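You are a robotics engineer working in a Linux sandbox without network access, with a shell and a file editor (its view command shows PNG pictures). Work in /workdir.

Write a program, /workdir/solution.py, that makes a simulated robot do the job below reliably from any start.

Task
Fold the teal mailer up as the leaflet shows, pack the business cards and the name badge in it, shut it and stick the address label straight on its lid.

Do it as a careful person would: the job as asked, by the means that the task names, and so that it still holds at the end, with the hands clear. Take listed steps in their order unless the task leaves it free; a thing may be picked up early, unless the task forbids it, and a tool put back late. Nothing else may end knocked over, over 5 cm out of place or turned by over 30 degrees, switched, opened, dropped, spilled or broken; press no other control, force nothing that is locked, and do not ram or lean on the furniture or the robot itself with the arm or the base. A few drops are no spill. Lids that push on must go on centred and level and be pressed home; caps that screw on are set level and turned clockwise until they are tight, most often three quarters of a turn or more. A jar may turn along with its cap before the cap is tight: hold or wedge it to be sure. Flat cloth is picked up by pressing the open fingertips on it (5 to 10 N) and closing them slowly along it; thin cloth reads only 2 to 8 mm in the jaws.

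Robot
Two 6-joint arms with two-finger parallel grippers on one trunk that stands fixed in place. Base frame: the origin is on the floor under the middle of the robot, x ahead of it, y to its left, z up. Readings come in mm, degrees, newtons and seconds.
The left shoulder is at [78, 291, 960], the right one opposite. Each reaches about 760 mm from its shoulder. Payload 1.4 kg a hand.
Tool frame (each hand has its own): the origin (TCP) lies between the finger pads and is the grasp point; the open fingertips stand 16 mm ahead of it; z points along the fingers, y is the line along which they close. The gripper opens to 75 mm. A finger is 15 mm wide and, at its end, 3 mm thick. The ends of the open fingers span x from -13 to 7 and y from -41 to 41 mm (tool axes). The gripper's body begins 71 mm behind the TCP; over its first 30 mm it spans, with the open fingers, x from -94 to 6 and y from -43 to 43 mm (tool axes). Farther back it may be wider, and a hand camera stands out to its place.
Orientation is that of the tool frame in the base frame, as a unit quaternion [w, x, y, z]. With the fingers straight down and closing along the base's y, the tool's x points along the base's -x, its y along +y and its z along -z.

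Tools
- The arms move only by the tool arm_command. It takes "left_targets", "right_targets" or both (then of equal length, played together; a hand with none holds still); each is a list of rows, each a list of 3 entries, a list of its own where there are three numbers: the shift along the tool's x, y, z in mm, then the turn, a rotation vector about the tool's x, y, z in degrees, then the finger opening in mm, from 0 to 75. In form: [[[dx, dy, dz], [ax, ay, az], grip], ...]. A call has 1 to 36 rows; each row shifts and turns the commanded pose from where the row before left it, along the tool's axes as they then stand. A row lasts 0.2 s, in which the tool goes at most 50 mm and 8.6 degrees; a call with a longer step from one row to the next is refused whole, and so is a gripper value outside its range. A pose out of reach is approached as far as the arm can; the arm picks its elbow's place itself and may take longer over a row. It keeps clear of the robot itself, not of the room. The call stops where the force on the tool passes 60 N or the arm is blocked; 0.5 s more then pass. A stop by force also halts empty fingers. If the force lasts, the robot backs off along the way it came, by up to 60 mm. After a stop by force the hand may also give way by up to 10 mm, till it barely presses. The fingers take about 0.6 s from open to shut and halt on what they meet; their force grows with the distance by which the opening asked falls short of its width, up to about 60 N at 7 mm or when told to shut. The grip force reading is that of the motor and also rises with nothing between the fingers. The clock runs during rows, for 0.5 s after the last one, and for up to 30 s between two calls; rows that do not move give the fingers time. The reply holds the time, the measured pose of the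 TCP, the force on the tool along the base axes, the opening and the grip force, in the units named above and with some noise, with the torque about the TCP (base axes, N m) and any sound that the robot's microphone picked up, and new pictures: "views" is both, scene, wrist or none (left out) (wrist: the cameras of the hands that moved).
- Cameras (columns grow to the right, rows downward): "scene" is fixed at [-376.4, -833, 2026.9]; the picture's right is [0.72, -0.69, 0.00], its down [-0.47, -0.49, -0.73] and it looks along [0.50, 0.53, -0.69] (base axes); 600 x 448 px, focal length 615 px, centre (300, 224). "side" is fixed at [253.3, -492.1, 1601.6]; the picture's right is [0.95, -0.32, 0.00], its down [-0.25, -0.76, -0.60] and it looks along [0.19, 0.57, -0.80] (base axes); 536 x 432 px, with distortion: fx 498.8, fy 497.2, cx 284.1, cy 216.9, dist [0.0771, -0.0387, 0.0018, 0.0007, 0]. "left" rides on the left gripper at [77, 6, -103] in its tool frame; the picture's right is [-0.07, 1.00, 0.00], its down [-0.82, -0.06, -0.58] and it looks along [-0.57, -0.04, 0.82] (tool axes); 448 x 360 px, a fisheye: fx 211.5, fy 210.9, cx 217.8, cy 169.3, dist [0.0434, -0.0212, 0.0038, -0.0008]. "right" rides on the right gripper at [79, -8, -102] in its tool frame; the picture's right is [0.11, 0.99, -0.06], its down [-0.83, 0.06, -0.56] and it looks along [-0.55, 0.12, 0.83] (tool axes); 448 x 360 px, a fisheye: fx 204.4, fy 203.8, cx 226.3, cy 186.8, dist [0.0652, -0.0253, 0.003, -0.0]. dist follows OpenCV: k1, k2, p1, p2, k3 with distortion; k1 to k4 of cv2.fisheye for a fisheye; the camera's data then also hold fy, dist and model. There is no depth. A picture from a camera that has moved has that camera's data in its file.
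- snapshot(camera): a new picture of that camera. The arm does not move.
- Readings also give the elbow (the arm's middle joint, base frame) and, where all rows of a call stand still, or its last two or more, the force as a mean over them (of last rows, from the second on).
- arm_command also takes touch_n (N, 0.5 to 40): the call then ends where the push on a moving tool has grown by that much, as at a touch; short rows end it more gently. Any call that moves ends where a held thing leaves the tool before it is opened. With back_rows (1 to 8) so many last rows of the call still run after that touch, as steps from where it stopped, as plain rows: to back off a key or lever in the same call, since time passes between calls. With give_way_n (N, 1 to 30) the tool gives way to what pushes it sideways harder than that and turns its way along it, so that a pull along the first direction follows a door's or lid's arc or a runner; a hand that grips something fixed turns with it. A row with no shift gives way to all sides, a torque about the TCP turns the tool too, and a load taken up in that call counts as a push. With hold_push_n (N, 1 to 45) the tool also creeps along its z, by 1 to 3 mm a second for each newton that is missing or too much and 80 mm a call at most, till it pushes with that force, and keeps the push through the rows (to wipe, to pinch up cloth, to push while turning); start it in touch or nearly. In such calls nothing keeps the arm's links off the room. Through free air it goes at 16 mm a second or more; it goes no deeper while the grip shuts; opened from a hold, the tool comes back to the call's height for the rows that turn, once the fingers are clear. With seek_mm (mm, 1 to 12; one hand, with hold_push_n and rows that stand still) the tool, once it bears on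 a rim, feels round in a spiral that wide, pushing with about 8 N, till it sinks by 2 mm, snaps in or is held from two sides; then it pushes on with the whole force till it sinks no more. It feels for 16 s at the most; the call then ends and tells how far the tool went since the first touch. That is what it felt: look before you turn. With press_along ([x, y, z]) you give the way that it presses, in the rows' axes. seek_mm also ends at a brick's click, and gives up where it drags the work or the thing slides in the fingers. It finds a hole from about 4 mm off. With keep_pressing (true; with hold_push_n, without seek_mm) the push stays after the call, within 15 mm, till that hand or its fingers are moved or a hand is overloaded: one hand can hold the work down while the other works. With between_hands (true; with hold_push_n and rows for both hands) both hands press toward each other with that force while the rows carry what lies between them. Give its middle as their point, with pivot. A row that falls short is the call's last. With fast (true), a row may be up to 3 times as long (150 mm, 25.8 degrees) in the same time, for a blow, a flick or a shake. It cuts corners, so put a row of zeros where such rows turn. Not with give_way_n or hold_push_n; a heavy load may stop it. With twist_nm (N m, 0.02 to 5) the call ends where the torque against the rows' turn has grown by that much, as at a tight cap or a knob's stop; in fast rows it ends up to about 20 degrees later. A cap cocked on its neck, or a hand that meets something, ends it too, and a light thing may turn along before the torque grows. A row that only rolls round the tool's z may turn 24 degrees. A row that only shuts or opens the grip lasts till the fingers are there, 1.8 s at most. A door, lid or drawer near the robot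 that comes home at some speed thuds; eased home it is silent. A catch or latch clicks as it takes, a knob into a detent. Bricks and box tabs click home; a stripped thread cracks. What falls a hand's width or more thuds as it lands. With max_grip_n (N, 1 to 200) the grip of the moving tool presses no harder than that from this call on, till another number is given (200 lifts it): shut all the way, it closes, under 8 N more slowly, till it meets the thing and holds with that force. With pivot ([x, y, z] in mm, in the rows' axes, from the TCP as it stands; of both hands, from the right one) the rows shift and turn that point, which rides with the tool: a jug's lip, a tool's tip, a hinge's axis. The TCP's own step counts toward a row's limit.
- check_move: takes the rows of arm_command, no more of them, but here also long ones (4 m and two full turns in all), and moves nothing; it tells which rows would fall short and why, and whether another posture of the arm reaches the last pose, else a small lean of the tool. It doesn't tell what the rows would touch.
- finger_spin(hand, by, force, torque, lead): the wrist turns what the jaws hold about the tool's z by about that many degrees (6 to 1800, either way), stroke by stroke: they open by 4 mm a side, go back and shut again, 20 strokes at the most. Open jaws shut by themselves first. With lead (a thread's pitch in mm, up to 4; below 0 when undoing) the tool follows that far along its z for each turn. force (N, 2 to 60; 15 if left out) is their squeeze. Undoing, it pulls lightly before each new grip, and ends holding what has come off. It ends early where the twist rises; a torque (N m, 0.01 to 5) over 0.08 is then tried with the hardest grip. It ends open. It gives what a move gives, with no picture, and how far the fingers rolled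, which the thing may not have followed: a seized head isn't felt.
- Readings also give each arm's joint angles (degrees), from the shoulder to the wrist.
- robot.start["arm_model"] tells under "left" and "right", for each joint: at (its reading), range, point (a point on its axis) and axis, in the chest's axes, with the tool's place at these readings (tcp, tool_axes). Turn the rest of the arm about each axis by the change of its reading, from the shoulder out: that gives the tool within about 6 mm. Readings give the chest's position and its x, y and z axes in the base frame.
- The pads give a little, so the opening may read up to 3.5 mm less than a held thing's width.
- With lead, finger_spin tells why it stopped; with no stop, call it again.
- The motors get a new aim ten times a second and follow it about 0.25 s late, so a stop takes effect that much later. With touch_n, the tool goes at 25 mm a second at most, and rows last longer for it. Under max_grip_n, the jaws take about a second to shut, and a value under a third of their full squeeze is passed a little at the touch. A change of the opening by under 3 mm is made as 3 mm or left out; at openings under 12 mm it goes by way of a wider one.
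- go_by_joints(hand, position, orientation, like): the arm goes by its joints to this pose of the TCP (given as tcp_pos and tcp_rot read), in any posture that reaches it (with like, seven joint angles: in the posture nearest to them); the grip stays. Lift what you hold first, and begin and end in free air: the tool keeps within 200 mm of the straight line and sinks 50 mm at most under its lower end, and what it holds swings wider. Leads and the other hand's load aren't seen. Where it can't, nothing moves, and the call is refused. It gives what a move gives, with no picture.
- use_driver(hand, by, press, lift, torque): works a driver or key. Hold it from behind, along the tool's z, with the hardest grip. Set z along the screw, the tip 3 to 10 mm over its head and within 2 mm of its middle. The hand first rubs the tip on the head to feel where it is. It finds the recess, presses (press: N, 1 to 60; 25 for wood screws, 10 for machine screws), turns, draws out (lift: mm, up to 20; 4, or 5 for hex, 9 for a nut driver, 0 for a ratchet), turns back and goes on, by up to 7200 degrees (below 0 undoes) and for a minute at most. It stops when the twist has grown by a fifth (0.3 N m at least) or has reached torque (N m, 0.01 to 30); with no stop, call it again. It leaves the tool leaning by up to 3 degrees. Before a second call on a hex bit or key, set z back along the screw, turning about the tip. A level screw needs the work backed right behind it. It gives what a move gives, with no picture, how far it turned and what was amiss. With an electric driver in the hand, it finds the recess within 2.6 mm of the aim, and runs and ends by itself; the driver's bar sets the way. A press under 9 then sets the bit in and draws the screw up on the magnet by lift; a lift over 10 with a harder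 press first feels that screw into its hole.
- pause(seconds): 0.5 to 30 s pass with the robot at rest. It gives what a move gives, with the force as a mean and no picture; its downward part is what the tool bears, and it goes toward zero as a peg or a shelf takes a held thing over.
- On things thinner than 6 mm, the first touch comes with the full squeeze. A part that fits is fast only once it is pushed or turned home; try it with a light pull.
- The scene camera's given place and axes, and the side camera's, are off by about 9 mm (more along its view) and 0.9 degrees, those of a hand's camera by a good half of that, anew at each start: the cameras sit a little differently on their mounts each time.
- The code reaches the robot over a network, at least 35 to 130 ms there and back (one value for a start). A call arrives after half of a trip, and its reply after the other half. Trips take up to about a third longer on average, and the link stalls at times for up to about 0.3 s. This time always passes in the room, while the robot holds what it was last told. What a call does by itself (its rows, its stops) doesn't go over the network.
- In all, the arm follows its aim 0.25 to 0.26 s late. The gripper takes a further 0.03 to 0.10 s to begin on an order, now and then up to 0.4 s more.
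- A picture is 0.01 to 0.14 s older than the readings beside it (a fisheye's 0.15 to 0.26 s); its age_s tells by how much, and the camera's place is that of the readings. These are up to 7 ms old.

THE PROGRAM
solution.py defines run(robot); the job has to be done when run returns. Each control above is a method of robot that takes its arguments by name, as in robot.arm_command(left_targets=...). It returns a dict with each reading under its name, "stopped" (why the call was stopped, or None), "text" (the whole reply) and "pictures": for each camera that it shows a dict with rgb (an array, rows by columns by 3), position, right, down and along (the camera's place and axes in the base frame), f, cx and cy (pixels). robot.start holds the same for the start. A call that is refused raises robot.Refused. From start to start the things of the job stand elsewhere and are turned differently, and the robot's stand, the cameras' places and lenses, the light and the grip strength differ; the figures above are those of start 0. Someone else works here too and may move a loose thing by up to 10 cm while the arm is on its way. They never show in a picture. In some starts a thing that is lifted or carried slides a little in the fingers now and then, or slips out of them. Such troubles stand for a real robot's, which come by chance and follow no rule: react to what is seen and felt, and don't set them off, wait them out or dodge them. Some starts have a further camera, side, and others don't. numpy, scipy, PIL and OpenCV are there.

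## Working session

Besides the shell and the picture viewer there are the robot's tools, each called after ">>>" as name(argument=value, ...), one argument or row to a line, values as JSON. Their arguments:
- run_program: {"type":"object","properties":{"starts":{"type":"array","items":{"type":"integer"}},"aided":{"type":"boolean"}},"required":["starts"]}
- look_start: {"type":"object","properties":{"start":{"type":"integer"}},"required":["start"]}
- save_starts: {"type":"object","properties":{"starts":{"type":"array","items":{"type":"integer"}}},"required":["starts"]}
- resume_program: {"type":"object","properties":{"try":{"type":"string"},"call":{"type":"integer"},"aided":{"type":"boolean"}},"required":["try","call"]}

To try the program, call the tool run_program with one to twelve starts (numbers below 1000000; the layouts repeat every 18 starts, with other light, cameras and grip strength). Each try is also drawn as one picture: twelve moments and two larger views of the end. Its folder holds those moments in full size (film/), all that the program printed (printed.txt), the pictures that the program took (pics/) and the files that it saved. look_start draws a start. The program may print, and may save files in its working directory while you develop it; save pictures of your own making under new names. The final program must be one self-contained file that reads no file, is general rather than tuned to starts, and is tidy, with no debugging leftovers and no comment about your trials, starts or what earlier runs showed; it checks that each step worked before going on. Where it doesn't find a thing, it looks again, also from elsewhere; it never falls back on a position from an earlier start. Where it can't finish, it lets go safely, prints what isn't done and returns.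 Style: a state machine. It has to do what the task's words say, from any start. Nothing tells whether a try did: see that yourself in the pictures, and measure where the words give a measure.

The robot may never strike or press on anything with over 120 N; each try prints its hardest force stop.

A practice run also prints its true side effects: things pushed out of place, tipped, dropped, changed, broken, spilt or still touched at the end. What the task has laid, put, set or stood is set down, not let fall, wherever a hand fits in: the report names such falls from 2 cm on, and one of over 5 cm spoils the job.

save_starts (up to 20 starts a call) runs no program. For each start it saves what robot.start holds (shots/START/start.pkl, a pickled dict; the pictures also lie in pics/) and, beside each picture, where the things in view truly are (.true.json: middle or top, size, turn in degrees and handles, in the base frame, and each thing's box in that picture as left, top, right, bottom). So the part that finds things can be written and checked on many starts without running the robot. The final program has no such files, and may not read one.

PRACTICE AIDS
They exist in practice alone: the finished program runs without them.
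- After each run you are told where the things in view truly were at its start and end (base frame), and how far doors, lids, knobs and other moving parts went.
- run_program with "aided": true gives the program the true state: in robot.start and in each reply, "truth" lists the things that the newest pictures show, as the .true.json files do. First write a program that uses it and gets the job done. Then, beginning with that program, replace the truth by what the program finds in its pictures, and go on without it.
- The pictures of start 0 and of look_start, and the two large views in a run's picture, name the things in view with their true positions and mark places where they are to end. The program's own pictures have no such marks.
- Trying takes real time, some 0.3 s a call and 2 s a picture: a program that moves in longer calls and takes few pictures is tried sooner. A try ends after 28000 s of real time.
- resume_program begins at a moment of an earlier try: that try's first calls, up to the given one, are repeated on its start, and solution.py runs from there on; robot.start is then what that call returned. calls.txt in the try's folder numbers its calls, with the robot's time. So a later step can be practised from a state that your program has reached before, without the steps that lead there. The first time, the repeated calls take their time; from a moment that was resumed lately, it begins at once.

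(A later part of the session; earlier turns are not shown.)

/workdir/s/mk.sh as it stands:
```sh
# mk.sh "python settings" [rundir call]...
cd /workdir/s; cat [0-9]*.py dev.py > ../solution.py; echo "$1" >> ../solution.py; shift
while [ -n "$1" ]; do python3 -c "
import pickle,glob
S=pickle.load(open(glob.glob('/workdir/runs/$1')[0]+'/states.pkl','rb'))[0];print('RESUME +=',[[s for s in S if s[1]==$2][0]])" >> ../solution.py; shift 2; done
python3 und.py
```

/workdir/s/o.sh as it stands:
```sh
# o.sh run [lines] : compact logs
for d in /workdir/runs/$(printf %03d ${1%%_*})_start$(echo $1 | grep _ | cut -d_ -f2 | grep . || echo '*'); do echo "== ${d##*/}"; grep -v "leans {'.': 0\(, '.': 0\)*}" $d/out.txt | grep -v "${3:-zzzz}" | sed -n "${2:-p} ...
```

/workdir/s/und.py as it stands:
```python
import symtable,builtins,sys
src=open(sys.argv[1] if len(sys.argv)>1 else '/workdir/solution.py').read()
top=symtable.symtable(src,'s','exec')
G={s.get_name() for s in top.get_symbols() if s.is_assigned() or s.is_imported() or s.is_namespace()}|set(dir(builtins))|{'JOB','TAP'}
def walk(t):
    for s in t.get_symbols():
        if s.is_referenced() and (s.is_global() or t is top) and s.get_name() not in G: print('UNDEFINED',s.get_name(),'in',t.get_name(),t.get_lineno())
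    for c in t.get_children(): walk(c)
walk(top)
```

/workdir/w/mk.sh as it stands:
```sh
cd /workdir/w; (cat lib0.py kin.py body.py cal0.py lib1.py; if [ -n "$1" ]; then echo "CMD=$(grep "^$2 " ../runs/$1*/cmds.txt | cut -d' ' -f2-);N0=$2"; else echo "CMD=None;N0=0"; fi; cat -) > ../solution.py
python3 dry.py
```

>>> run_program(
  starts=[16,13,10,0],
  aided=true,
)

```text
start 16: the program ran to its end; ended at 831 s after 358 calls; force stops 0; side effects: none; picture: runs/087_start16/film.png
truly, at the start (base frame, mm): teal mailer middle [382.0, -102.0, 749.0], turned -94.0 degrees; business cards middle [408.0, -388.0, 757.0], turned -72.0 degrees; teal mailer inside top [386.0, -102.0, 750.0], turned -94.0 degrees; name badge middle [514.0, -302.0, 756.0], turned -98.0 degrees; address label middle [452.0, 235.0, 823.0], turned -63.0 degrees; teal mailer left front ear middle [309.0, 27.0, 749.0], turned to -0.0 degrees (shut 90.0, open 0.0); teal mailer right wall top middle [370.0, -262.0, 749.0], turned to 0.0 degrees (shut 90.0, open 0.0); teal mailer right inner wall middle [368.0, -293.0, 749.0], turned to 0.0 degrees (shut 90.0, open 0.0); teal mailer right front ear middle [291.0, -218.0, 749.0], turned to -0.0 degrees (shut 90.0, open 0.0); teal mailer right outer wall middle [373.0, -231.0, 749.0], turned to 0.0 degrees (shut 90.0, open 0.0); teal mailer front wall middle [299.0, -95.0, 749.0], turned to 0.0 degrees (shut 90.0, open 0.0); teal mailer left outer wall middle [392.0, 28.0, 749.0], turned to 0.0 degrees (shut 90.0, open 0.0); teal mailer left wall top middle [394.0, 59.0, 749.0], turned to 0.0 degrees (shut 90.0, open 0.0); teal mailer right back ear middle [456.0, -230.0, 749.0], turned to 0.0 degrees (shut 90.0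, open 0.0); teal mailer left inner wall middle [397.0, 90.0, 749.0], turned to 0.0 degrees (shut 90.0, open 0.0); teal mailer left back ear middle [474.0, 14.0, 749.0], turned to 0.0 degrees (shut 90.0, open 0.0)
truly, at the end (base frame, mm): teal mailer middle [328.0, 29.0, 749.0], turned -94.0 degrees; business cards middle [538.0, -433.0, 757.0], turned -15.0 degrees; teal mailer inside top [332.0, 28.0, 750.0], turned -94.0 degrees; name badge middle [340.0, -418.0, 756.0], turned 158.0 degrees; address label middle [452.0, 235.0, 823.0], turned -63.0 degrees; teal mailer left inner wall middle [339.0, 220.0, 751.0], turned to 1.0 degrees (shut 90.0, open 0.0); label feeder middle [491.0, 256.0, 785.0], turned -63.0 degrees; teal mailer left front ear middle [275.0, 154.0, 776.0], turned to -8.9 degrees (shut 90.0, open 0.0); teal mailer left wall top middle [338.0, 190.0, 750.0], turned to 1.2 degrees (shut 90.0, open 0.0); name slat middle [307.0, -588.0, 766.0], turned -95.0 degrees; name slat middle [347.0, -591.0, 766.0], turned -95.0 degrees; name slat middle [387.0, -595.0, 766.0], turned -95.0 degrees; teal mailer left outer wall middle [336.0, 158.0, 749.0], turned to 0.6 degrees (shut 90.0, open 0.0); teal mailer right inner wall middle [316.0, -163.0, 750.0], turned to -0.0 degrees (shut 90.0, open 0.0); name slat middle [427.0, -598.0, 766.0], turned -95.0 degrees; slat holder middle [407.0, -597.0, 755.0], turned -95.0 degrees
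truly, parts that move: teal mailer left front ear turns from 90 (shut) to 0 (open) degrees: -0 at the start, -20.6 to 0.4 on the way, -8.9 at the end; teal mailer right wall top turns from 90 (shut) to 0 (open) degrees: 0 at the start, 0 to 0 on the way, -0 at the end; teal mailer right inner wall turns from 90 (shut) to 0 (open) degrees: 0 at the start, 0 to 0 on the way, -0 at the end; teal mailer right front ear turns from 90 (shut) to 0 (open) degrees: -0 at the start, -20.6 to -0 on the way, -9 at the end; teal mailer right outer wall turns from 90 (shut) to 0 (open) degrees: 0 at the start, 0 to 0.4 on the way, 0.4 at the end; teal mailer front wall turns from 90 (shut) to 0 (open) degrees: 0 at the start, 0 to 146.5 on the way, 87.4 at the end; teal mailer left outer wall turns from 90 (shut) to 0 (open) degrees: 0 at the start, 0 to 3.2 on the way, 0.6 at the end; teal mailer left wall top turns from 90 (shut) to 0 (open) degrees: 0 at the start, 0 to 1.2 on the way, 1.2 at the end

start 13: the program ran to its end; ended at 588 s after 319 calls; force stops 0; side effects: none; picture: runs/087_start13/film.png
truly, at the start (base frame, mm): teal mailer middle [425.0, 39.0, 751.0], turned 134.0 degrees; business cards middle [621.0, -413.0, 759.0], turned 14.0 degrees; teal mailer inside top [422.0, 36.0, 752.0], turned 134.0 degrees; name badge middle [422.0, -337.0, 758.0], turned -51.0 degrees; address label middle [456.0, 261.0, 825.0], turned -99.0 degrees; name slat middle [386.0, -547.0, 766.0], turned -88.0 degrees; name slat middle [420.0, -529.0, 766.0], turned -88.0 degrees; name slat middle [456.0, -544.0, 766.0], turned -88.0 degrees; teal mailer right inner wall middle [292.0, 178.0, 751.0], turned to 0.0 degrees (shut 90.0, open 0.0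); label feeder middle [500.0, 254.0, 788.0], turned -99.0 degrees; slat holder middle [474.0, -543.0, 757.0], turned -88.0 degrees; name slat middle [491.0, -543.0, 766.0], turned -88.0 degrees; teal mailer right front ear middle [400.0, 185.0, 751.0], turned to -0.0 degrees (shut 90.0, open 0.0); teal mailer right wall top middle [314.0, 156.0, 751.0], turned to 0.0 degrees (shut 90.0, open 0.0); teal mailer right outer wall middle [335.0, 133.0, 751.0], turned to 0.0 degrees (shut 90.0, open 0.0); name slat middle [527.0, -541.0, 766.0], turned -88.0 degrees
truly, at the end (base frame, mm): teal mailer middle [351.0, -101.0, 751.0], turned -87.0 degrees; business cards middle [621.0, -413.0, 759.0], turned 14.0 degrees; teal mailer inside top [355.0, -101.0, 752.0], turned -87.0 degrees; name badge middle [349.0, -380.0, 758.0], turned -15.0 degrees; address label middle [456.0, 261.0, 825.0], turned -99.0 degrees; teal mailer right inner wall middle [362.0, -293.0, 751.0], turned to 0.0 degrees (shut 90.0, open 0.0); teal mailer right wall top middle [360.0, -262.0, 751.0], turned to 0.0 degrees (shut 90.0, open 0.0); teal mailer right front ear middle [276.0, -228.0, 751.0], turned to 0.0 degrees (shut 90.0, open 0.0); teal mailer right outer wall middle [359.0, -231.0, 751.0], turned to 0.0 degrees (shut 90.0, open 0.0); name slat middle [386.0, -547.0, 766.0], turned -88.0 degrees; name slat middle [420.0, -529.0, 766.0], turned -88.0 degrees; label feeder middle [500.0, 254.0, 788.0], turned -99.0 degrees; name slat middle [456.0, -544.0, 766.0], turned -88.0 degrees; teal mailer right back ear middle [441.0, -219.0, 751.0], turned to -0.0 degrees (shut 90.0, open 0.0); slat holder middle [474.0, -543.0, 757.0], turned -88.0 degrees; name slat middle [491.0, -543.0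, 766.0], turned -88.0 degrees
truly, parts that move: teal mailer right inner wall turns from 90 (shut) to 0 (open) degrees: 0 at the start, -0.1 to 0 on the way, 0 at the end; teal mailer right front ear turns from 90 (shut) to 0 (open) degrees: -0 at the start, -0.2 to 0.2 on the way, 0 at the end; teal mailer right wall top turns from 90 (shut) to 0 (open) degrees: 0 at the start, 0 to 0.5 on the way, 0 at the end; teal mailer right outer wall turns from 90 (shut) to 0 (open) degrees: 0 at the start, -0.3 to 0.2 on the way, 0 at the end; teal mailer left lid wing turns from 90 (shut) to 0 (open) degrees: 0 at the start, 0 to 0.1 on the way, 0.1 at the end; teal mailer tuck flap turns from 90 (shut) to 0 (open) degrees: -0 at the start, -0 to 0.1 on the way, 0 at the end; teal mailer front wall turns from 90 (shut) to 0 (open) degrees: 0 at the start, -0.4 to 0.2 on the way, 0 at the end; teal mailer right back ear turns from 90 (shut) to 0 (open) degrees: 0 at the start, 0 to 0.3 on the way, -0 at the end

start 10: the program ran to its end; ended at 868 s after 373 calls; force stops 0; side effects: none; picture: runs/087_start10/film.png
truly, at the start (base frame, mm): teal mailer middle [409.0, 124.0, 760.0], turned -37.0 degrees; business cards middle [565.0, -170.0, 769.0], turned 87.0 degrees; teal mailer inside top [411.0, 127.0, 761.0], turned -37.0 degrees; name badge middle [459.0, -226.0, 767.0], turned -128.0 degrees; address label middle [327.0, 411.0, 835.0], turned -78.0 degrees; teal mailer front wall middle [359.0, 56.0, 760.0], turned to 0.0 degrees (shut 90.0, open 0.0); teal mailer left front ear middle [262.0, 130.0, 760.0], turned to -0.0 degrees (shut 90.0, open 0.0); teal mailer left outer wall middle [305.0, 201.0, 760.0], turned to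 0.0 degrees (shut 90.0, open 0.0); teal mailer left wall top middle [279.0, 220.0, 760.0], turned to 0.0 degrees (shut 90.0, open 0.0); teal mailer left inner wall middle [255.0, 238.0, 760.0], turned to 0.0 degrees (shut 90.0, open 0.0); teal mailer left back ear middle [360.0, 263.0, 760.0], turned to 0.0 degrees (shut 90.0, open 0.0); teal mailer right front ear middle [458.0, -16.0, 760.0], turned to -0.0 degrees (shut 90.0, open 0.0); teal mailer back wall middle [459.0, 191.0, 760.0], turned to -0.0 degrees (shut 90.0, open 0.0); teal mailer left lid wing middle [418.0, 327.0, 760.0], turned to 0.0 degrees (shut 90.0, open 0.0); teal mailer right outer wall middle [513.0, 46.0, 760.0], turned to 0.0 degrees (shut 90.0, open 0.0); teal mailer lid middle [508.0, 258.0, 760.0], turned to -0.0 degrees (shut 90.0, open 0.0)
truly, at the end (base frame, mm): teal mailer middle [396.0, -19.0, 760.0], turned -99.0 degrees; business cards middle [344.0, -294.0, 769.0], turned 2.0 degrees; teal mailer inside top [400.0, -20.0, 761.0], turned -99.0 degrees; name badge middle [459.0, -226.0, 767.0], turned -128.0 degrees; address label middle [327.0, 411.0, 835.0], turned -78.0 degrees; label feeder middle [370.0, 421.0, 797.0], turned -78.0 degrees; name slat middle [398.0, -453.0, 776.0], turned -86.0 degrees; name slat middle [435.0, -450.0, 776.0], turned -86.0 degrees; teal mailer right lid wing middle [422.0, -139.0, 872.0], turned to 0.5 degrees (shut 90.0, open 0.0); name slat middle [471.0, -448.0, 776.0], turned -86.0 degrees; teal mailer right inner wall middle [364.0, -208.0, 761.0], turned to 0.3 degrees (shut 90.0, open 0.0); slat holder middle [489.0, -447.0, 766.0], turned -86.0 degrees; name slat middle [508.0, -446.0, 776.0], turned -86.0 degrees; teal mailer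 right wall top middle [369.0, -178.0, 760.0], turned to 0.4 degrees (shut 90.0, open 0.0); teal mailer right front ear middle [309.0, -129.0, 785.0], turned to -5.9 degrees (shut 90.0, open 0.0); name slat middle [544.0, -443.0, 776.0], turned -86.0 degrees
truly, parts that move: teal mailer front wall turns from 90 (shut) to 0 (open) degrees: 0 at the start, 0 to 146.3 on the way, 68.3 at the end; teal mailer left front ear turns from 90 (shut) to 0 (open) degrees: -0 at the start, -20.1 to -0 on the way, -5.9 at the end; teal mailer left outer wall turns from 90 (shut) to 0 (open) degrees: 0 at the start, 0 to 5.8 on the way, 0 at the end; teal mailer left wall top turns from 90 (shut) to 0 (open) degrees: 0 at the start, -0.2 to 1.5 on the way, -0.2 at the end; teal mailer left inner wall turns from 90 (shut) to 0 (open) degrees: 0 at the start, 0 to 1.3 on the way, 0.2 at the end; teal mailer left back ear turns from 90 (shut) to 0 (open) degrees: 0 at the start, -5.9 to 4 on the way, -1.1 at the end; teal mailer right front ear turns from 90 (shut) to 0 (open) degrees: -0 at the start, -20.1 to 0.2 on the way, -5.9 at the end; teal mailer back wall turns from 90 (shut) to 0 (open) degrees: -0 at the start, -0 to 142.9 on the way, 86.4 at the end

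start 0: the program ran to its end; ended at 994 s after 450 calls; force stops 0; side effects: none; picture: runs/087_start0/film.png
truly, at the start (base frame, mm): teal mailer middle [529.0, 61.0, 751.0], turned 86.0 degrees; business cards middle [401.0, -236.0, 759.0], turned -143.0 degrees; teal mailer inside top [525.0, 62.0, 752.0], turned 86.0 degrees; name badge middle [709.0, -113.0, 758.0], turned -91.0 degrees; address label middle [389.0, 375.0, 825.0], turned -94.0 degrees; teal mailer left lid wing middle [354.0, -42.0, 751.0], turned to 0.0 degrees (shut 90.0, open 0.0); teal mailer tuck flap middle [283.0, 76.0, 751.0], turned to -0.0 degrees (shut 90.0, open 0.0); teal mailer right lid wing middle [368.0, 186.0, 751.0], turned to 0.0 degrees (shut 90.0, open 0.0); teal mailer lid middle [363.0, 72.0, 751.0], turned to -0.0 degrees (shut 90.0, open 0.0); teal mailer left back ear middle [439.0, -56.0, 751.0], turned to 0.0 degrees (shut 90.0, open 0.0); teal mailer right back ear middle [454.0, 189.0, 751.0], turned to 0.0 degrees (shut 90.0, open 0.0); teal mailer back wall middle [445.0, 67.0, 751.0], turned to -0.0 degrees (shut 90.0, open 0.0); teal mailer left outer wall middle [521.0, -68.0, 751.0], turned to -0.0 degrees (shut 90.0, open 0.0); teal mailer left wall top middle [519.0, -100.0, 751.0], turned to 0.0 degrees (shut 90.0, open 0.0); teal mailer left inner wall middle [517.0, -130.0, 751.0], turned to 0.0 degrees (shut 90.0, open 0.0); label feeder middle [433.0, 372.0, 787.0], turned -94.0 degrees
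truly, at the end (base frame, mm): teal mailer middle [383.0, 3.0, 751.0], turned -94.0 degrees; business cards middle [497.0, -274.0, 759.0], turned -177.0 degrees; teal mailer inside top [387.0, 3.0, 752.0], turned -94.0 degrees; name badge middle [383.0, -617.0, 758.0], turned 135.0 degrees; address label middle [389.0, 375.0, 825.0], turned -94.0 degrees; label feeder middle [433.0, 372.0, 787.0], turned -94.0 degrees; name slat middle [422.0, -433.0, 767.0], turned -90.0 degrees; name slat middle [459.0, -432.0, 767.0], turned -90.0 degrees; name slat middle [497.0, -432.0, 767.0], turned -90.0 degrees; teal mailer right inner wall middle [371.0, -189.0, 751.0], turned to -0.0 degrees (shut 90.0, open 0.0); teal mailer left inner wall middle [395.0, 195.0, 753.0], turned to 0.9 degrees (shut 90.0, open 0.0); slat holder middle [516.0, -432.0, 757.0], turned -90.0 degrees; name slat middle [535.0, -432.0, 767.0], turned -90.0 degrees; teal mailer left front ear middle [330.0, 129.0, 778.0], turned to -8.2 degrees (shut 90.0, open 0.0); teal mailer right wall top middle [373.0, -158.0, 751.0], turned to -0.0 degrees (shut 90.0, open 0.0); teal mailer right front ear middle [315.0, -115.0, 778.0], turned to -8.2 degrees (shut 90.0, open 0.0)
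truly, parts that move: teal mailer left lid wing turns from 90 (shut) to 0 (open) degrees: 0 at the start, -5.9 to 0.1 on the way, -3.7 at the end; teal mailer tuck flap turns from 90 (shut) to 0 (open) degrees: -0 at the start, -2.3 to 0.9 on the way, -0.3 at the end; teal mailer right lid wing turns from 90 (shut) to 0 (open) degrees: 0 at the start, -3.8 to 13 on the way, 1.3 at the end; teal mailer lid turns from 90 (shut) to 0 (open) degrees: -0 at the start, -0 to 67 on the way, 34.4 at the end; teal mailer left back ear turns from 90 (shut) to 0 (open) degrees: 0 at the start, 0 to 3.5 on the way, 1.3 at the end; teal mailer right back ear turns from 90 (shut) to 0 (open) degrees: 0 at the start, 0 to 1 on the way, 0.6 at the end; teal mailer back wall turns from 90 (shut) to 0 (open) degrees: -0 at the start, -1.7 to 13.7 on the way, -0.2 at the end; teal mailer left outer wall turns from 90 (shut) to 0 (open) degrees: -0 at the start, -0 to 3.1 on the way, 0.7 at the end
```

```bash
cd /workdir/s && cat l.sh; for s in 16 13 10 0; do echo "== $s"; sh l.sh 87_$s '3,$p' 3600; done
```

```text
sh /workdir/s/o.sh $1 | grep -v "^ *site\|easiest" | sed -n "${2:-p}" | tr '\n' '|' | sed 's/ *| */|/g' | cut -c1-${3:-4500}; echo
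== 16
 M 387,-96,748/-94 edge [291.1 384.3 747 ] -4.5|#144 t223 lay_out_blank|aside business cards [ 545 -425 765] 3.4 57.8|aside name badge [ 350 -410 763] 6.0 53.9|T 357,26,748/-96|#183 t317 lay_out_blank|T 359,28,748/-95 fr=66|#200 t375 lay_out_blank|#200 t375 fold_front|T 359,28,748/-95 fr=86 lfe=-9|#212 t421 fold_front|#212 t421 fold_back|!#221 the left forearm leant on something, up to 6 N:|!#222 the left forearm leant on something, up to 6 N:|!#223 the left forearm leant on something, up to 5 N:|T 354,29,748/-95 rfe=-9|M [-0.9 0.9 0.2] ?0.00 LID=7|#228 t468 fold_back|!#239 the left forearm leant on something, up to 4 N:|T 352,31,748/-94 ba=12 LID=8|M [-1 0.9 0.1] ?0.00 ba=0 LID=31|#246 t519 fold_back|!#256 the left forearm leant on something, up to 5 N:|T 348,31,748/-94 ba=-0 LID=34|#263 t568 fold_back|!#274 the left forearm leant on something, up to 4 N:|T 344,32,748/-94|#281 t618 fold_back|!#291 the left forearm leant on something, up to 5 N:|T 341,33,748/-93|#298 t666 fold_back|!#309 the left forearm leant on something, up to 4 N:|T 338,32,748/-94|#316 t716 fold_back|T 334,33,748/-93|#334 t766 fold_back|!#345 the left forearm leant on something, up to 6 N:|T 331,33,748/-93|Not done: fold back, fold ears, fold sides, pack, fold wings, fold flap, shut, take label, stick label, press label, inspect|T 331,33,748/-93 rfe=0|M [-0.1 0.4 0 ] ?0.00 rfe=-11|#358 t831 real 1046 cpu 54|

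== 13
 M 425,40,753/134 edge [235.9 414.6 751.7] 2.3|#144 t230 lay_out_blank|T 452,18,753/143|#157 t274 lay_out_blank|T 423,-28,753/174|T 423,-28,753/174|#177 t305 lay_out_blank|aside name badge [ 350 -380 767.7] 8.6 49.0|T 437,16,753/-138|T 437,16,753/-138|#214 t378 lay_out_blank|T 463,5,753/-130|T 463,5,753/-130|#235 t414 lay_out_blank|T 448,-7,753/-131|T 448,-7,753/-131|#257 t471 lay_out_blank|T 466,-24,753/-123|T 466,-24,753/-123|#278 t512 lay_out_blank|T 450,-35,753/-116|T 450,-35,753/-116|#298 t547 lay_out_blank|T 352,-100,753/-87|Not done: lay out blank, fold front, fold back, fold ears, fold sides, pack, fold wings, fold flap, shut, take label, stick label, press label, inspect|T 352,-100,753/-87|#319 t588 real 549 cpu 70|

== 10
 M 410,126,762/-36 edge [225.5 502 761.2] 4.0|#145 t226 lay_out_blank|aside business cards [ 590 -275 779.2] 10.6 55.6|T 349,23,762/-87|#176 t301 lay_out_blank|T 356,20,763/-87 fr=69|#192 t354 lay_out_blank|#192 t354 fold_front|T 356,23,762/-87 fr=90 lfe=-8 rfe=-8|#207 t407 fold_front|#207 t407 fold_back|!#215 the left forearm leant on something, up to 6 N:|!#216 the left forearm leant on something, up to 7 N:|!#217 the left forearm leant on something, up to 5 N:|T 349,23,764/-88|#222 t455 fold_back|!#232 the left forearm leant on something, up to 7 N:|!#233 the left forearm leant on something, up to 6 N:|!#234 the left forearm leant on something, up to 6 N:|T 337,23,766/-88|#239 t504 fold_back|!#249 the left forearm leant on something, up to 8 N:|!#250 the left forearm leant on something, up to 7 N:|!#251 the left forearm leant on something, up to 7 N:|T 326,24,769/-88 ba=7|M [-3.3 1.5 -0.2] ?0.00 fr=93 ba=0|#256 t553 fold_back|!#266 the left forearm leant on something, up to 10 N:|!#267 the left forearm leant on something, up to 9 N:|!#268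 the left forearm leant on something, up to 7 N:|T 317,25,771/-88 ba=0|M [-3.9 0.8 -0.2] ?0.00 fr=95|#273 t602 fold_back|T 396,-4,775/-98|M [-1.9 0.3 -0.3] ?0.01 LID=7|aside business cards [ 350 -290 779.2] 22.3 36.1|!#308 the left forearm leant on something, up to 5 N:|!#309 the left forearm leant on something, up to 5 N:|!#310 the left forearm leant on something, up to 5 N:|T 398,-2,775/-97 ba=13 lw=-6|M [-1.3 0.5 -0.6] ?0.01 fr=100 ba=-4 LID=19|#315 t703 fold_back|!#325 the left forearm leant on something, up to 8 N:|!#326 the left forearm leant on something, up to 9 N:|!#327 the left forearm leant on something, up to 7 N:|T 401,5,788/-99 fr=86 ba=28 LID=20 lw=0|M [-0.2 -0.5 -0.4] ?0.03 fr=93 ba=-16 LID=38|#332 t752 fold_back|!#344 the left forearm leant on something, up to 6 N:|!#345 the left forearm leant on something, up to 5 N:|T 396,-15,763/-99 LID=14|#351 t803 fold_back|T 398,-16,763/-99 fr=68 ba=86 lw=-24 rfe=0|M [-1.6 0.4 -0.2] ?0.01 lw=0|Not done: fold back, fold ears, fold sides, pack, fold wings, fold flap, shut, take label, stick label, press label, inspect|T 398,-16,763/-99 rfe=-6|#373 t868 real 981 cpu 53|

== 0
 M 528,59,752/86 edge [313 527 750.8] 0.0|#145 t226 lay_out_blank|aside business cards [ 515 -275 768.8] 10.6 45.0|~#164 name badge [ 617 -137 758] -96 0|~#170 name badge [ 534 -185 758] -98 0|aside name badge [ 380 -620 766.8] 12.4 43.1|T 485,40,752/160|T 485,40,752/160|#206 t372 lay_out_blank|aside business cards [ 605 -290 768.8] 19.7 37.6|T 494,55,752/-180|#233 t421 lay_out_blank|T 402,-12,752/-94|#254 t459 lay_out_blank|T 404,-8,752/-94 fr=68|#271 t513 lay_out_blank|#271 t513 fold_front|T 404,-7,752/-94 fr=87 lfe=-8|#285 t557 fold_front|#285 t557 fold_back|aside business cards [ 500 -275 768.8] 24.6 30.8|!#311 the left forearm leant on something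, up to 6 N:|!#312 the left forearm leant on something, up to 6 N:|!#313 the left forearm leant on something, up to 4 N:|T 399,-7,752/-94 rfe=-8|M [-0.2 0.8 0.1] ?0.00 LID=6|#318 t635 fold_back|!#329 the left forearm leant on something, up to 5 N:|!#330 the left forearm leant on something, up to 4 N:|T 395,-6,752/-94 LID=8|#336 t684 fold_back|!#347 the left forearm leant on something, up to 5 N:|T 392,-4,752/-94|#354 t734 fold_back|!#365 the left forearm leant on something, up to 4 N:|T 390,-2,752/-94 ba=8 LID=16 lw=-4|M [-0 1.4 -0 ] ?0.00 ba=0 LID=32|#372 t782 fold_back|!#383 the left forearm leant on something, up to 4 N:|T 388,0,752/-94 ba=0 LID=34 lw=0|#390 t831 fold_back|!#401 the left forearm leant on something, up to 5 N:|!#402 the left forearm leant on something, up to 5 N:|T 384,0,752/-94|#408 t880 fold_back|!#420 the left forearm leant on something, up to 5 N:|T 383,1,752/-94 lw=-4|#427 t930 fold_back|!#437 the left forearm leant on something, up to 5 N:|!#438 the left forearm leant on something, up to 4 N:|T 382,1,752/-94|Not done: fold back, fold ears, fold sides, pack, fold wings, fold flap, shut, take label, stick label, press label, inspect|T 382,0,752/-94|#450 t994 real 1200 cpu 62|
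```

```bash
cd /workdir/s && sh mk.sh "PATIENCE=8;VERBOSE=1;LIMIT=1;CHUNK=1;CHUNK_IF='len(script)==7';CAMS=('scene','own','other')" 087_start16 212; cat sh.py o.sh; grep -n "leans" ../runs/087_start16/out.txt | head
```

```text
# sh.py run start cam scale cols crop calls...
from off import *
run,s,cam,sc,cols,crop=sys.argv[1:7];L=getlog(int(run),int(s));C=[]
for a in sys.argv[7:]: C+=list(range(*map(int,a.split(':')))) if ':' in a else [int(a)]
ims=[]
for e in L:
    for c,p in e[3].get('pictures',{}).items():
        if e[0] in C and (c==cam or cam=='hand' and c in HANDS):
            im=p['rgb']
            if crop[0]=='@':
                *xyz,r=map(float,crop[1:].split(','));q=np.array([p['right'],p['down'],p['along']])@(np.array(xyz)-p['position']);u=Camera(p).project(np.array(xyz)) if c in HANDS else q[:2]/q[2]*p['f']+[p['cx'],p['cy']];r*=p['f']/norm(q);im=cv2.resize(cv2.getRectSubPix(np.ascontiguousarray(im),(int(2*r),int(1.6*r)),tuple(u)),(200,160),interpolation=cv2.INTER_CUBIC)
            elif crop!='-': x0,y0,x1,y1=map(int,crop.split(','));im=im[y0:y1,x0:x1]
            im=np.uint8(255*(im/max(np.percentile(im,99.5),1)).clip(0,1)**.7)
            im=cv2.resize(im,None,fx=float(sc),fy=float(sc),interpolation=cv2.INTER_CUBIC);cv2.putText(im,str(e[0]),(2,12),0,.45,(255,255,0));ims.append(im)
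tile(ims,int(cols))
# o.sh run [lines] : compact logs
for d in /workdir/runs/$(printf %03d ${1%%_*})_start$(echo $1 | grep _ | cut -d_ -f2 | grep . || echo '*'); do echo "== ${d##*/}"; grep -v "leans {'.': 0\(, '.': 0\)*}" $d/out.txt | grep -v "${3:-zzzz}" | sed -n "${2:-p}" | cut -c1-170 | sed 's/  */ /g;s/\. / /g;s/\.\]/]/g' ; done
12:    leans {'r': 0, 'l': 0}
17:    leans {'r': 0, 'l': 0}
22:    leans {'r': 0, 'l': 0}
30:    leans {'r': 0, 'l': 0}
36:    leans {'r': 0, 'l': 0}
41:    leans {'r': 0, 'l': 0}
46:    leans {'r': 0, 'l': 0}
51:    leans {'r': 0, 'l': 0}
56:    leans {'r': 0, 'l': 0}
60:    leans {'r': 0, 'l': 0}
```

>>> resume_program(
  try="087_start16",
  call=212,
  aided=true,
)

```text
start 16: the program ran to its end; ended at 421 s after 0 calls; force stops 0; side effects: none; picture: runs/088_start16/film.png
truly, at the start (base frame, mm): teal mailer middle [382.0, -102.0, 749.0], turned -94.0 degrees; business cards middle [408.0, -388.0, 757.0], turned -72.0 degrees; teal mailer inside top [386.0, -102.0, 750.0], turned -94.0 degrees; name badge middle [514.0, -302.0, 756.0], turned -98.0 degrees; address label middle [452.0, 235.0, 823.0], turned -63.0 degrees; teal mailer left front ear middle [309.0, 27.0, 749.0], turned to -0.0 degrees (shut 90.0, open 0.0); teal mailer right wall top middle [370.0, -262.0, 749.0], turned to 0.0 degrees (shut 90.0, open 0.0); teal mailer right inner wall middle [368.0, -293.0, 749.0], turned to 0.0 degrees (shut 90.0, open 0.0); teal mailer right front ear middle [291.0, -218.0, 749.0], turned to -0.0 degrees (shut 90.0, open 0.0); teal mailer right outer wall middle [373.0, -231.0, 749.0], turned to 0.0 degrees (shut 90.0, open 0.0); teal mailer front wall middle [299.0, -95.0, 749.0], turned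 to 0.0 degrees (shut 90.0, open 0.0); teal mailer left outer wall middle [392.0, 28.0, 749.0], turned to 0.0 degrees (shut 90.0, open 0.0); teal mailer left wall top middle [394.0, 59.0, 749.0], turned to 0.0 degrees (shut 90.0, open 0.0); teal mailer right back ear middle [456.0, -230.0, 749.0], turned to 0.0 degrees (shut 90.0, open 0.0); teal mailer left inner wall middle [397.0, 90.0, 749.0], turned to 0.0 degrees (shut 90.0, open 0.0); teal mailer left back ear middle [474.0, 14.0, 749.0], turned to 0.0 degrees (shut 90.0, open 0.0)
truly, at the end (base frame, mm): teal mailer middle [356.0, 23.0, 749.0], turned -96.0 degrees; business cards middle [538.0, -433.0, 757.0], turned -15.0 degrees; teal mailer inside top [360.0, 23.0, 750.0], turned -96.0 degrees; name badge middle [340.0, -418.0, 756.0], turned 158.0 degrees; address label middle [452.0, 235.0, 823.0], turned -63.0 degrees; teal mailer left back ear middle [450.0, 137.0, 749.0], turned to 0.3 degrees (shut 90.0, open 0.0); label feeder middle [491.0, 256.0, 785.0], turned -63.0 degrees; teal mailer left outer wall middle [369.0, 153.0, 749.0], turned to 0.0 degrees (shut 90.0, open 0.0); teal mailer left wall top middle [372.0, 184.0, 749.0], turned to 0.0 degrees (shut 90.0, open 0.0); teal mailer left front ear middle [309.0, 151.0, 776.0], turned to -8.7 degrees (shut 90.0, open 0.0); teal mailer left inner wall middle [375.0, 214.0, 749.0], turned to -0.0 degrees (shut 90.0, open 0.0); teal mailer left lid wing middle [535.0, 120.0, 749.0], turned to 0.2 degrees (shut 90.0, open 0.0); teal mailer right back ear middle [426.0, -107.0, 749.0], turned to 0.3 degrees (shut 90.0, open 0.0); teal mailer back wall middle [440.0, 15.0, 749.0], turned to -0.0 degrees (shut 90.0, open 0.0); teal mailer right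 outer wall middle [343.0, -106.0, 749.0], turned to 0.0 degrees (shut 90.0, open 0.0); teal mailer right wall top middle [340.0, -137.0, 749.0], turned to 0.0 degrees (shut 90.0, open 0.0)
truly, parts that move: teal mailer left front ear turns from 90 (shut) to 0 (open) degrees: -0 at the start, -20.6 to 0.4 on the way, -8.7 at the end; teal mailer right wall top turns from 90 (shut) to 0 (open) degrees: 0 at the start, 0 to 0 on the way, 0 at the end; teal mailer right inner wall turns from 90 (shut) to 0 (open) degrees: 0 at the start, 0 to 0 on the way, 0 at the end; teal mailer right front ear turns from 90 (shut) to 0 (open) degrees: -0 at the start, -20.6 to -0 on the way, -8.7 at the end; teal mailer right outer wall turns from 90 (shut) to 0 (open) degrees: 0 at the start, 0 to 0 on the way, 0 at the end; teal mailer front wall turns from 90 (shut) to 0 (open) degrees: 0 at the start, 0 to 146.5 on the way, 87.3 at the end; teal mailer left outer wall turns from 90 (shut) to 0 (open) degrees: 0 at the start, 0 to 0.3 on the way, 0 at the end; teal mailer left wall top turns from 90 (shut) to 0 (open) degrees: 0 at the start, 0 to 0 on the way, 0 at the end
```

```bash
cd /workdir/s && sh l.sh 88_16; cat 60_motion.py
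```

```text
== 088_start16|#212 t421 fold_front|#212 t421 fold_back|#212 t421 real 0 cpu 1|

# -------------------------------------------------------------------------------------- moving

Way = namedtuple('Way', 'pose grip force speed', defaults=(0.0, (0, 0, 0), 12.0))
Way.__doc__ = """A waypoint: fingertip pose, opening, force to exert, and mm a row on the way there."""
ROW_SHIFT, ROW_TURN, CALL_ROWS = 48.0, 8.3, 36
FULL_SQUEEZE, GENTLE_SQUEEZE = 200, 12


class Arm:
    """One arm: what it was told, what it reads, and how its readings differ from the truth."""

    def __init__(self, hand, reply):
        self.hand = hand
        self.errors = ERROR_MEAN.copy()
        self.white = white_of(reply['pictures'][hand]['rgb'])
        self.squeeze = FULL_SQUEEZE
        self.load = None                        # the thing held, posed in the fingertips' frame
        self.read(reply)
        self.camera = Camera(reply['pictures'][hand])
        self.mount = inv(self.reading) @ self.camera.told_pose
        self.aim = Way(self.pose, WIDE_OPEN)
        self.restart()

    def read(self, reply):
        w, x, y, z = reply[self.hand + '_tcp_rot']
        self.reading = (shift(*reply[self.hand + '_tcp_pos']) @ spin(np.degrees(Rotation.from_quat([x, y, z, w]).as_rotvec()))
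                        @ shift(0, 0, TIP_BEYOND_TCP))
        self.joints = joints_for(self.hand, self.reading)[0]
        self.width, self.grip_force = reply[self.hand + '_gripper_width'], reply[self.hand + '_gripper_force']

    def restart(self, command=None):
        """Takes the measured pose as the commanded one, as the robot does after a stop."""
        self.command = self.reading if command is None else command
        self.wanted, self.lead = self.joints, np.zeros(6)
        self.aim = Way(self.pose, self.aim.grip)

    @property
    def pose(self):
        return true_tip_pose(self.hand, self.joints, self.errors)

    def held(self):
        """The thing held, posed in the base frame."""
        return self.load._replace(pose=self.pose @ self.load.pose)

    def has_lost_item(self):
        return self.load is not None and self.width < 10

    def joints_to_reach(self, poses):
        """The motor angles at which the fingertips truly are at these poses."""
        joints = joints_for(self.hand, poses)[0]
        for _ in range(3):
            nominal = tip_pose(self.hand, joints) @ inv(true_tip_pose(self.hand, joints, self.errors)) @ poses
            joints = joints_for(self.hand, nominal)[0]
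        return joints

    def view(self, picture):
        view = View(picture, self.white)
        view.hand, view.joints, view.reading = self.hand, self.joints, self.reading
        self.correct(view)
        return view

    def correct(self, view):
        view.pose = true_camera_pose(self.hand, view.joints, view.told_pose, self.errors)

    def spheres(self, joints, grip, upper_arm=False):
        """The spheres that cover the arm and what it holds."""
        centres, radii = body_spheres(self.hand, joints, grip, upper_arm)
        if self.load is None:
            return centres, radii
        return np.concatenate([centres, carry(tip_pose(self.hand, joints), self.load.corners())], -2), np.r_[radii, [10] * 8]

    def commands(self, ways):
        """Poses to command for these row-sized steps, led ahead for friction and for the force."""
        joints = self.joints_to_reach(np.array([way.pose for way in ways]))
        frames = link_frames(self.hand, joints)
        torques = joint_torques(self.hand, frames, place(frames[:, 6]), [way.force for way in ways])
        led = joints + torques / JOINT_STIFFNESS
        for row, wanted in zip(led, joints):
            change = wanted - self.wanted
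            self.lead = self.lead + np.clip(np.sign(change) * JOINT_DRAG - self.lead, -np.abs(change), np.abs(change))
            self.wanted = wanted
            row += self.lead
        self.aim = ways[-1]
        return tip_pose(self.hand, np.clip(led, JOINT_LOW + 0.7, JOINT_HIGH - 0.7))

    def row_toward(self, pose, grip):
        """One row that goes as far toward a commanded pose as a row may, and whether it arrives."""
        tcp = shift(0, 0, -TIP_BEYOND_TCP)
        step = inv(self.command @ tcp) @ pose @ tcp
        offset, rotvec = place(step), rotvec_of(step)
        excess = max(1.0, norm(offset) / ROW_SHIFT, norm(rotvec) / ROW_TURN)
        self.command = self.command @ tcp @ shift(*offset / excess) @ spin(rotvec / excess) @ inv(tcp)
        return [(offset / excess).tolist(), (rotvec / excess).tolist(), float(np.clip(grip, 0, WIDE_OPEN))], excess == 1


def in_rows(starts, plans):
    """Cuts the hands' waypoints into steps of one row each, in step with each other."""
    steps = {hand: [] for hand in plans}
    last = dict(starts)
    for ways in zip(*plans.values()):
        legs = [(last[hand], way) for hand, way in zip(plans, ways)]
        count = 1
        for a, b in legs:
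            distance, angle = apart(a.pose, b.pose)
            count = max(count, distance / b.speed, angle / min(7.5, 0.6 * b.speed), norm(np.subtract(a.force, b.force)) / 3)
        fractions = np.linspace(0, 1, int(np.ceil(count - 1e-6)) + 1)[1:]
        for hand, (a, b) in zip(plans, legs):
            steps[hand] += [Way(pose, b.grip, a.force + part * np.subtract(b.force, a.force))
                            for pose, part in zip(blend(a.pose, b.pose, fractions), fractions)]
            last[hand] = b
    return steps


def lookout(hand, x, y, height):
    out = np.array([x - SHOULDER[hand][X], y - SHOULDER[hand][Y], 0])
    return shift(x, y, height) @ facing(-UP + unit(out) * (norm(out) - 220) / 400, -out)


class Hands:
    """Both arms, moved in true fingertip poses and kept clear of what the bench model holds."""

    def __init__(self, robot, bench):
        self.robot, self.bench = robot, bench
        self.arms = {hand: Arm(hand, robot.start) for hand in HANDS}
        self.random = np.random.default_rng(0)
        self.clicks = 0

    def __getitem__(self, hand):
        return self.arms[hand]

    def take(self, reply):
        for arm in self.arms.values():
            if arm.hand + '_tcp_pos' in reply:
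                arm.read(reply)
        self.clicks += str(reply.get('heard', '')).count('click')
        return reply

    def look(self, hand):
        return self[hand].view(self.take(self.robot.snapshot(camera=hand))['pictures'][hand])

    def wait(self, seconds):
        self.take(self.robot.pause(seconds=seconds))

    def play(self, steps):
        """Sends row-sized steps in one call; tells how many of them were done."""
        before = {hand: self[hand].command for hand in steps}
        commands = {hand: self[hand].commands(ways) for hand, ways in steps.items()}
        rows, origins = {hand: [] for hand in steps}, []
        done = 0
        while done < len(next(iter(steps.values()))) and len(origins) < CALL_ROWS:
            arrived = True
            for hand, ways in steps.items():
                row, there = self[hand].row_toward(commands[hand][done], ways[done].grip)
                rows[hand].append(row)
                arrived &= there
            origins.append(done)
            done += arrived
        try:
            reply = self.take(self.robot.arm_command(max_grip_n=min(self[hand].squeeze for hand in rows),
                                                     **{hand + '_targets': rows[hand] for hand in rows}))
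        except self.robot.Refused as refusal:
            for hand, command in before.items():
                self[hand].restart(command)
            raise Setback(f'a move was refused: {refusal}') from refusal
        short = [hand for hand in steps if any(key.startswith(hand) and 'reach' in key for key in reply)]
        if not reply['stopped'] and not short:
            return done
        for hand in HANDS if reply['stopped'] else short:
            self[hand].restart()
        if 'left the tool' not in str(reply['stopped']):
            raise Setback(reply['stopped'] or 'a pose was out of reach')
        if self[RIGHT].has_lost_item():
            raise Setback(f'the {self[RIGHT].load.name} slipped')
        row = [int(word) for word in reply['stopped'].split() if word.isdigit()] + [1]
        return origins[min(row[0], len(origins)) - 1] + 1

    def together(self, plans):
        """Moves the hands through their waypoints, of which each has equally many."""
        steps = in_rows({hand: self[hand].aim for hand in plans}, plans)
        while any(steps.values()):
            done = self.play({hand: ways[:CALL_ROWS] for hand, ways in steps.items()})
            steps = {hand: ways[done:] for hand, ways in steps.items()}

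    def follow(self, hand, ways):
        self.together({hand: ways})

    def settle(self, hand, tolerance=1.5):
        """Leads the command on, in free air, till the hand has really arrived."""
        arm = self[hand]
        for _ in range(2):
            if apart(arm.pose, arm.aim.pose)[0] < tolerance:
                return
            arm.lead = np.clip(arm.lead + 0.8 * (arm.wanted - arm.joints), -1.5, 1.5)
            self.follow(hand, [arm.aim])

    def press_on(self, hand):
        """Leads a pushing hand on by what it lags behind its aim."""
        arm = self[hand]
        goal, push = arm.aim.pose, unit(arm.aim.force)
        for _ in range(3):
            lag = min(place(goal - arm.pose) @ push, 12)
            if lag < 1.2:
                return
            self.follow(hand, [arm.aim._replace(pose=shift(*lag * push) @ arm.aim.pose, speed=5)])

    def let_go(self, hand, slack):
        """Halves a hand's push and squeeze without moving it, opens the jaws, and ends the push."""
        arm = self[hand]
        here, opening = arm.pose, min(arm.width + slack, WIDE_OPEN)
        eased = Way(blend(arm.aim.pose, here, [0.55])[0], max(arm.width - 3.2, arm.aim.grip), 0.5 * np.array(arm.aim.force))
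        self.follow(hand, [eased] * 2 + [eased._replace(grip=opening)] * 3 + [Way(here, opening)])

    def clearance(self, hand, joints, grip):
        """The least gap between an arm at these angles and anything else."""
        other = self[OTHER[hand]]
        spheres = self[hand].spheres(joints, grip)
        return np.minimum(self.bench.clearance(*spheres),
                          sphere_gap(spheres, other.spheres(joints_for(other.hand, other.pose)[0], other.width, True)))

    def route(self, hand, goal, grip, margin):
        """A clear way through joint space to a pose, as a list of joint angles, or None."""
        ends = np.array([self[hand].aim.pose, goal])
        count = 260
        vias = blend(*ends, np.clip(self.random.uniform(-0.3, 1.3, count), 0, 1))
        vias[:, :3, 3] += (self.random.normal([-20, -30 * SIDE[hand], 70], 70, (count, 3))
                           * self.random.uniform(0.2, 1.6, (count, 1)))
        backed = [pose for d in (25, 60, 110) for end in ends for pose in (shift(0, 0, d) @ end, end @ shift(0, 0, -d))]
        nodes, reach = joints_for(hand, np.concatenate([ends, backed, vias]))
        gaps = self.clearance(hand, nodes, grip)

        def is_clear(joints):
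            away = norm(place(tip_pose(hand, joints))[:, None] - place(ends), axis=-1)
            return self.clearance(hand, joints, grip) > np.minimum((gaps[:2] - 3 + 0.2 * away).min(1), margin)

        nodes = nodes[(is_clear(nodes) & (reach > 7)) | (np.arange(len(nodes)) < 2)]
        tips = place(tip_pose(hand, nodes))
        lengths = norm(tips[:, None] - tips, axis=-1) + 2 * np.abs(nodes[:, None] - nodes).max(-1)
        costs, checked = lengths + 60, set()
        for _ in range(500):
            total, before = csgraph.dijkstra(costs, indices=0, return_predecessors=True)
            if np.isinf(total[1]):
                break
            chain = [1]
            while chain[0]:
                chain.insert(0, before[chain[0]])
            for a, b in zip(chain, chain[1:]):
                if (a, b) not in checked and not is_clear(np.linspace(nodes[a], nodes[b], int(lengths[a, b] / 14) + 3)).all():
                    costs[a, b] = costs[b, a] = np.inf
                    costs[:, [node for node in (a, b) if node > 1]] += 12
                    break
                checked.add((a, b))
            else:
                return nodes[chain]
        return None

    def go(self, hand, pose, grip=None, speed=36.0):
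        """Takes a hand through free air to a pose."""
        grip = self[hand].aim.grip if grip is None else grip
        if joints_for(hand, pose)[1] < -3:
            raise Setback('a pose is out of reach')
        for margin in (22, 12, 6):
            route = self.route(hand, pose, grip, margin)
            if route is not None:
                break
        else:
            raise Setback('there is no clear way')
        poses = tip_pose(hand, np.vstack([np.linspace(a, b, 120) for a, b in zip(route, route[1:])]))
        steps = inv(poses[:-1]) @ poses[1:]
        effort = np.r_[0, np.cumsum(np.maximum(norm(place(steps), axis=1) / speed, norm(rotvec_of(steps), axis=1) / 7.2))]
        paces = np.r_[0.35, 0.7, np.ones(int(effort[-1])), 0.6, 0.3, 0.1]
        marks = np.searchsorted(effort, np.cumsum(paces)[:-1] / paces.sum() * effort[-1])
        self.follow(hand, [Way(step, grip, speed=ROW_SHIFT) for step in list(poses[marks]) + [pose]])

    def park(self, hand):
        self.go(hand, lookout(hand, 300, -380 * SIDE[hand], 1020))

    def make_way(self, hand, poses):
        """Parks the other hand if it is in the way of these poses."""
        other = self[OTHER[hand]]
        spheres = self[hand].spheres(joints_for(hand, poses)[0], WIDE_OPEN / 2, True)
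        if sphere_gap(spheres, other.spheres(other.joints, other.width, True)).min() < 25:
            self.park(other.hand)
```

```bash
cd /workdir/s && sed -i 's/if s\[1\]==$2\]\[0\]/if s[1]==$2][-1]/' mk.sh && sh mk.sh "PATIENCE=8;VERBOSE=1;LIMIT=1;CHUNK=1;CHUNK_IF='len(script)==8';CAMS=('scene','own','other')" 087_start16 212
```

```text
(no output)
```

>>> resume_program(
  try="087_start16",
  call=212,
  aided=true,
)

```text
start 16: the program ran to its end; ended at 484 s after 121 calls; force stops 0; side effects: none; picture: runs/089_start16/film.png
truly, at the start (base frame, mm): teal mailer middle [382.0, -102.0, 749.0], turned -94.0 degrees; business cards middle [408.0, -388.0, 757.0], turned -72.0 degrees; teal mailer inside top [386.0, -102.0, 750.0], turned -94.0 degrees; name badge middle [514.0, -302.0, 756.0], turned -98.0 degrees; address label middle [452.0, 235.0, 823.0], turned -63.0 degrees; teal mailer left front ear middle [309.0, 27.0, 749.0], turned to -0.0 degrees (shut 90.0, open 0.0); teal mailer right wall top middle [370.0, -262.0, 749.0], turned to 0.0 degrees (shut 90.0, open 0.0); teal mailer right inner wall middle [368.0, -293.0, 749.0], turned to 0.0 degrees (shut 90.0, open 0.0); teal mailer right front ear middle [291.0, -218.0, 749.0], turned to -0.0 degrees (shut 90.0, open 0.0); teal mailer right outer wall middle [373.0, -231.0, 749.0], turned to 0.0 degrees (shut 90.0, open 0.0); teal mailer front wall middle [299.0, -95.0, 749.0], turned to 0.0 degrees (shut 90.0, open 0.0); teal mailer left outer wall middle [392.0, 28.0, 749.0], turned to 0.0 degrees (shut 90.0, open 0.0); teal mailer left wall top middle [394.0, 59.0, 749.0], turned to 0.0 degrees (shut 90.0, open 0.0); teal mailer right back ear middle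 [456.0, -230.0, 749.0], turned to 0.0 degrees (shut 90.0, open 0.0); teal mailer left inner wall middle [397.0, 90.0, 749.0], turned to 0.0 degrees (shut 90.0, open 0.0); teal mailer left back ear middle [474.0, 14.0, 749.0], turned to 0.0 degrees (shut 90.0, open 0.0)
truly, at the end (base frame, mm): teal mailer middle [353.0, 22.0, 749.0], turned -95.0 degrees; business cards middle [538.0, -433.0, 757.0], turned -15.0 degrees; teal mailer inside top [357.0, 22.0, 750.0], turned -95.0 degrees; name badge middle [340.0, -418.0, 756.0], turned 158.0 degrees; address label middle [452.0, 235.0, 823.0], turned -63.0 degrees; teal mailer left front ear middle [304.0, 149.0, 776.0], turned to -9.1 degrees (shut 90.0, open 0.0); teal mailer left back ear middle [447.0, 136.0, 750.0], turned to 0.6 degrees (shut 90.0, open 0.0); teal mailer left outer wall middle [365.0, 151.0, 749.0], turned to 0.2 degrees (shut 90.0, open 0.0); teal mailer left wall top middle [368.0, 183.0, 750.0], turned to 0.2 degrees (shut 90.0, open 0.0); teal mailer right back ear middle [423.0, -108.0, 749.0], turned to 0.2 degrees (shut 90.0, open 0.0); teal mailer right front ear middle [281.0, -94.0, 776.0], turned to -9.1 degrees (shut 90.0, open 0.0); label feeder middle [491.0, 256.0, 785.0], turned -63.0 degrees; teal mailer left inner wall middle [371.0, 213.0, 750.0], turned to 0.1 degrees (shut 90.0, open 0.0); teal mailer right outer wall middle [340.0, -107.0, 749.0], turned to 0.0 degrees (shut 90.0, open 0.0); teal mailer right wall top middle [337.0, -139.0, 749.0], turned to -0.0 degrees (shut 90.0, open 0.0); teal mailer left lid wing middle [531.0, 119.0, 754.0], turned to -1.3 degrees (shut 90.0, open 0.0)
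truly, parts that move: teal mailer left front ear turns from 90 (shut) to 0 (open) degrees: -0 at the start, -11.9 to -0 on the way, -9.1 at the end; teal mailer right wall top turns from 90 (shut) to 0 (open) degrees: 0 at the start, 0 to 0 on the way, -0 at the end; teal mailer right inner wall turns from 90 (shut) to 0 (open) degrees: 0 at the start, 0 to 0 on the way, 0 at the end; teal mailer right front ear turns from 90 (shut) to 0 (open) degrees: -0 at the start, -9.1 to -0 on the way, -9.1 at the end; teal mailer right outer wall turns from 90 (shut) to 0 (open) degrees: 0 at the start, 0 to 0 on the way, 0 at the end; teal mailer front wall turns from 90 (shut) to 0 (open) degrees: 0 at the start, 0 to 144.7 on the way, 86.8 at the end; teal mailer left outer wall turns from 90 (shut) to 0 (open) degrees: 0 at the start, 0 to 1.5 on the way, 0.2 at the end; teal mailer left wall top turns from 90 (shut) to 0 (open) degrees: 0 at the start, 0 to 0.2 on the way, 0.2 at the end
```

```bash
cd /workdir/s && sh l.sh 89_16
```

```text
== 089_start16|#212 t421 fold_back|.216 l e0,0,0 w33.7 M0,1/0/0 lfe=-9 rfe=-9|.220 l e1,-2,-1 w33.7 M0,1/0/0 lfe=-9 rfe=-9|.224 l e0,-1,-1 w1.4 M1,-1/1/0 lfe=-9 rfe=-9|.228 l e0,-1,-1 w1.4 M1,-1/1/0 lfe=-9 rfe=-9|.232 l e0,-1,-1 w1.4 M1,-1/1/0 lfe=-9 rfe=-9|.236 l e0,-1,-1 w1.4 M1,-1/1/0 lfe=-9 rfe=-9|.240 r e1,1,0 w0.0 M1,-1/1/0 lfe=-9|.244 r e1,3,2 w0.0 M1,-1/1/0 lfe=-9|.248 l e-1,-2,-1 w1.4 M-2,-4/0/9 fr=83 lfe=-9|.252 r e6,5,1 w0.0 M-4,-4/1/9 lfe=-9|.256 r e7,6,-1 w0.0 M-6,-8/1/8 lfe=-9|.260 l e-3,-6,-1 w1.4 M-4,-6/1/6 fr=95 lfe=-9|.264 l e-4,-7,-3 w1.4 M-4,-6/2/6 fr=95 lfe=-9|.268 r e6,12,9 w0.0 M-4,-7/1/8 fr=97 ba=4 LID=5 lfe=-9 rw=-12|.272 r e9,12,4 w0.0 M-4,-8/1/13 fr=102 ba=5 LID=5 lfe=-9|.276 r e8,11,3 w0.0 M-3,-11/1/22 fr=111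 ba=4 LID=4 lfe=-9 rw=4|.280 r e9,12,3 w0.0 M-4,-14/2/31 fr=119 ba=5 LID=4 lfe=-9|.284 r e7,19,12 w0.0 M-3,-21/2/43 fr=132 ba=5 LID=4 lfe=-9|.288 r e0,6,4 w0.0 M-3,-31/2/56 fr=145 ba=10 LID=7 lfe=-10 rw=4|!#289 the left forearm leant on something, up to 7 N:|.292 r e6,30,7 w0.0 M-1,-35/-2/55 fr=143 ba=13 LID=25 lfe=-12 rw=12|!#293 the left forearm leant on something, up to 7 N:|!#294 the left forearm leant on something, up to 5 N:|.297 r e1,2,-1 w0.0 M-1,-32/-1/52 fr=140 ba=5 LID=14 lfe=-10|.301 r e2,5,2 w0.0 M-1,-22/-1/37 fr=125 ba=4 LID=14 lfe=-9 rw=7|.305 r e3,5,2 w0.0 M-1,-13/-1/19 fr=107 ba=4 LID=16 lfe=-9|.309 r e1,1,0 w0.0 M0,-10/-1/1 ba=-2 LID=7 lfe=-9|.313 l e1,-1,1 w1.4 M2,-2/0/1 ba=-1 LID=7 lfe=-9|.317 l e1,-1,1 w26.4 M2,-2/1/0 ba=-1 LID=7 lfe=-9|.321 l e1,-1,1 w26.4 M2,-2/1/0 ba=-1 LID=7 lfe=-9|.325 l e1,-1,1 w26.4 M2,-2/1/0 ba=-1 LID=7 lfe=-9|.329 l e1,-1,1 w26.4 M2,-2/1/0 ba=-1 LID=7 lfe=-9|T 356,27,748/-95 fr=86 lfe=-9 rfe=-9|M [-0.5 1.2 0.2] ?0.00 LID=7|#333 t484 fold_back|#333 t484 real 137 cpu 3|
```

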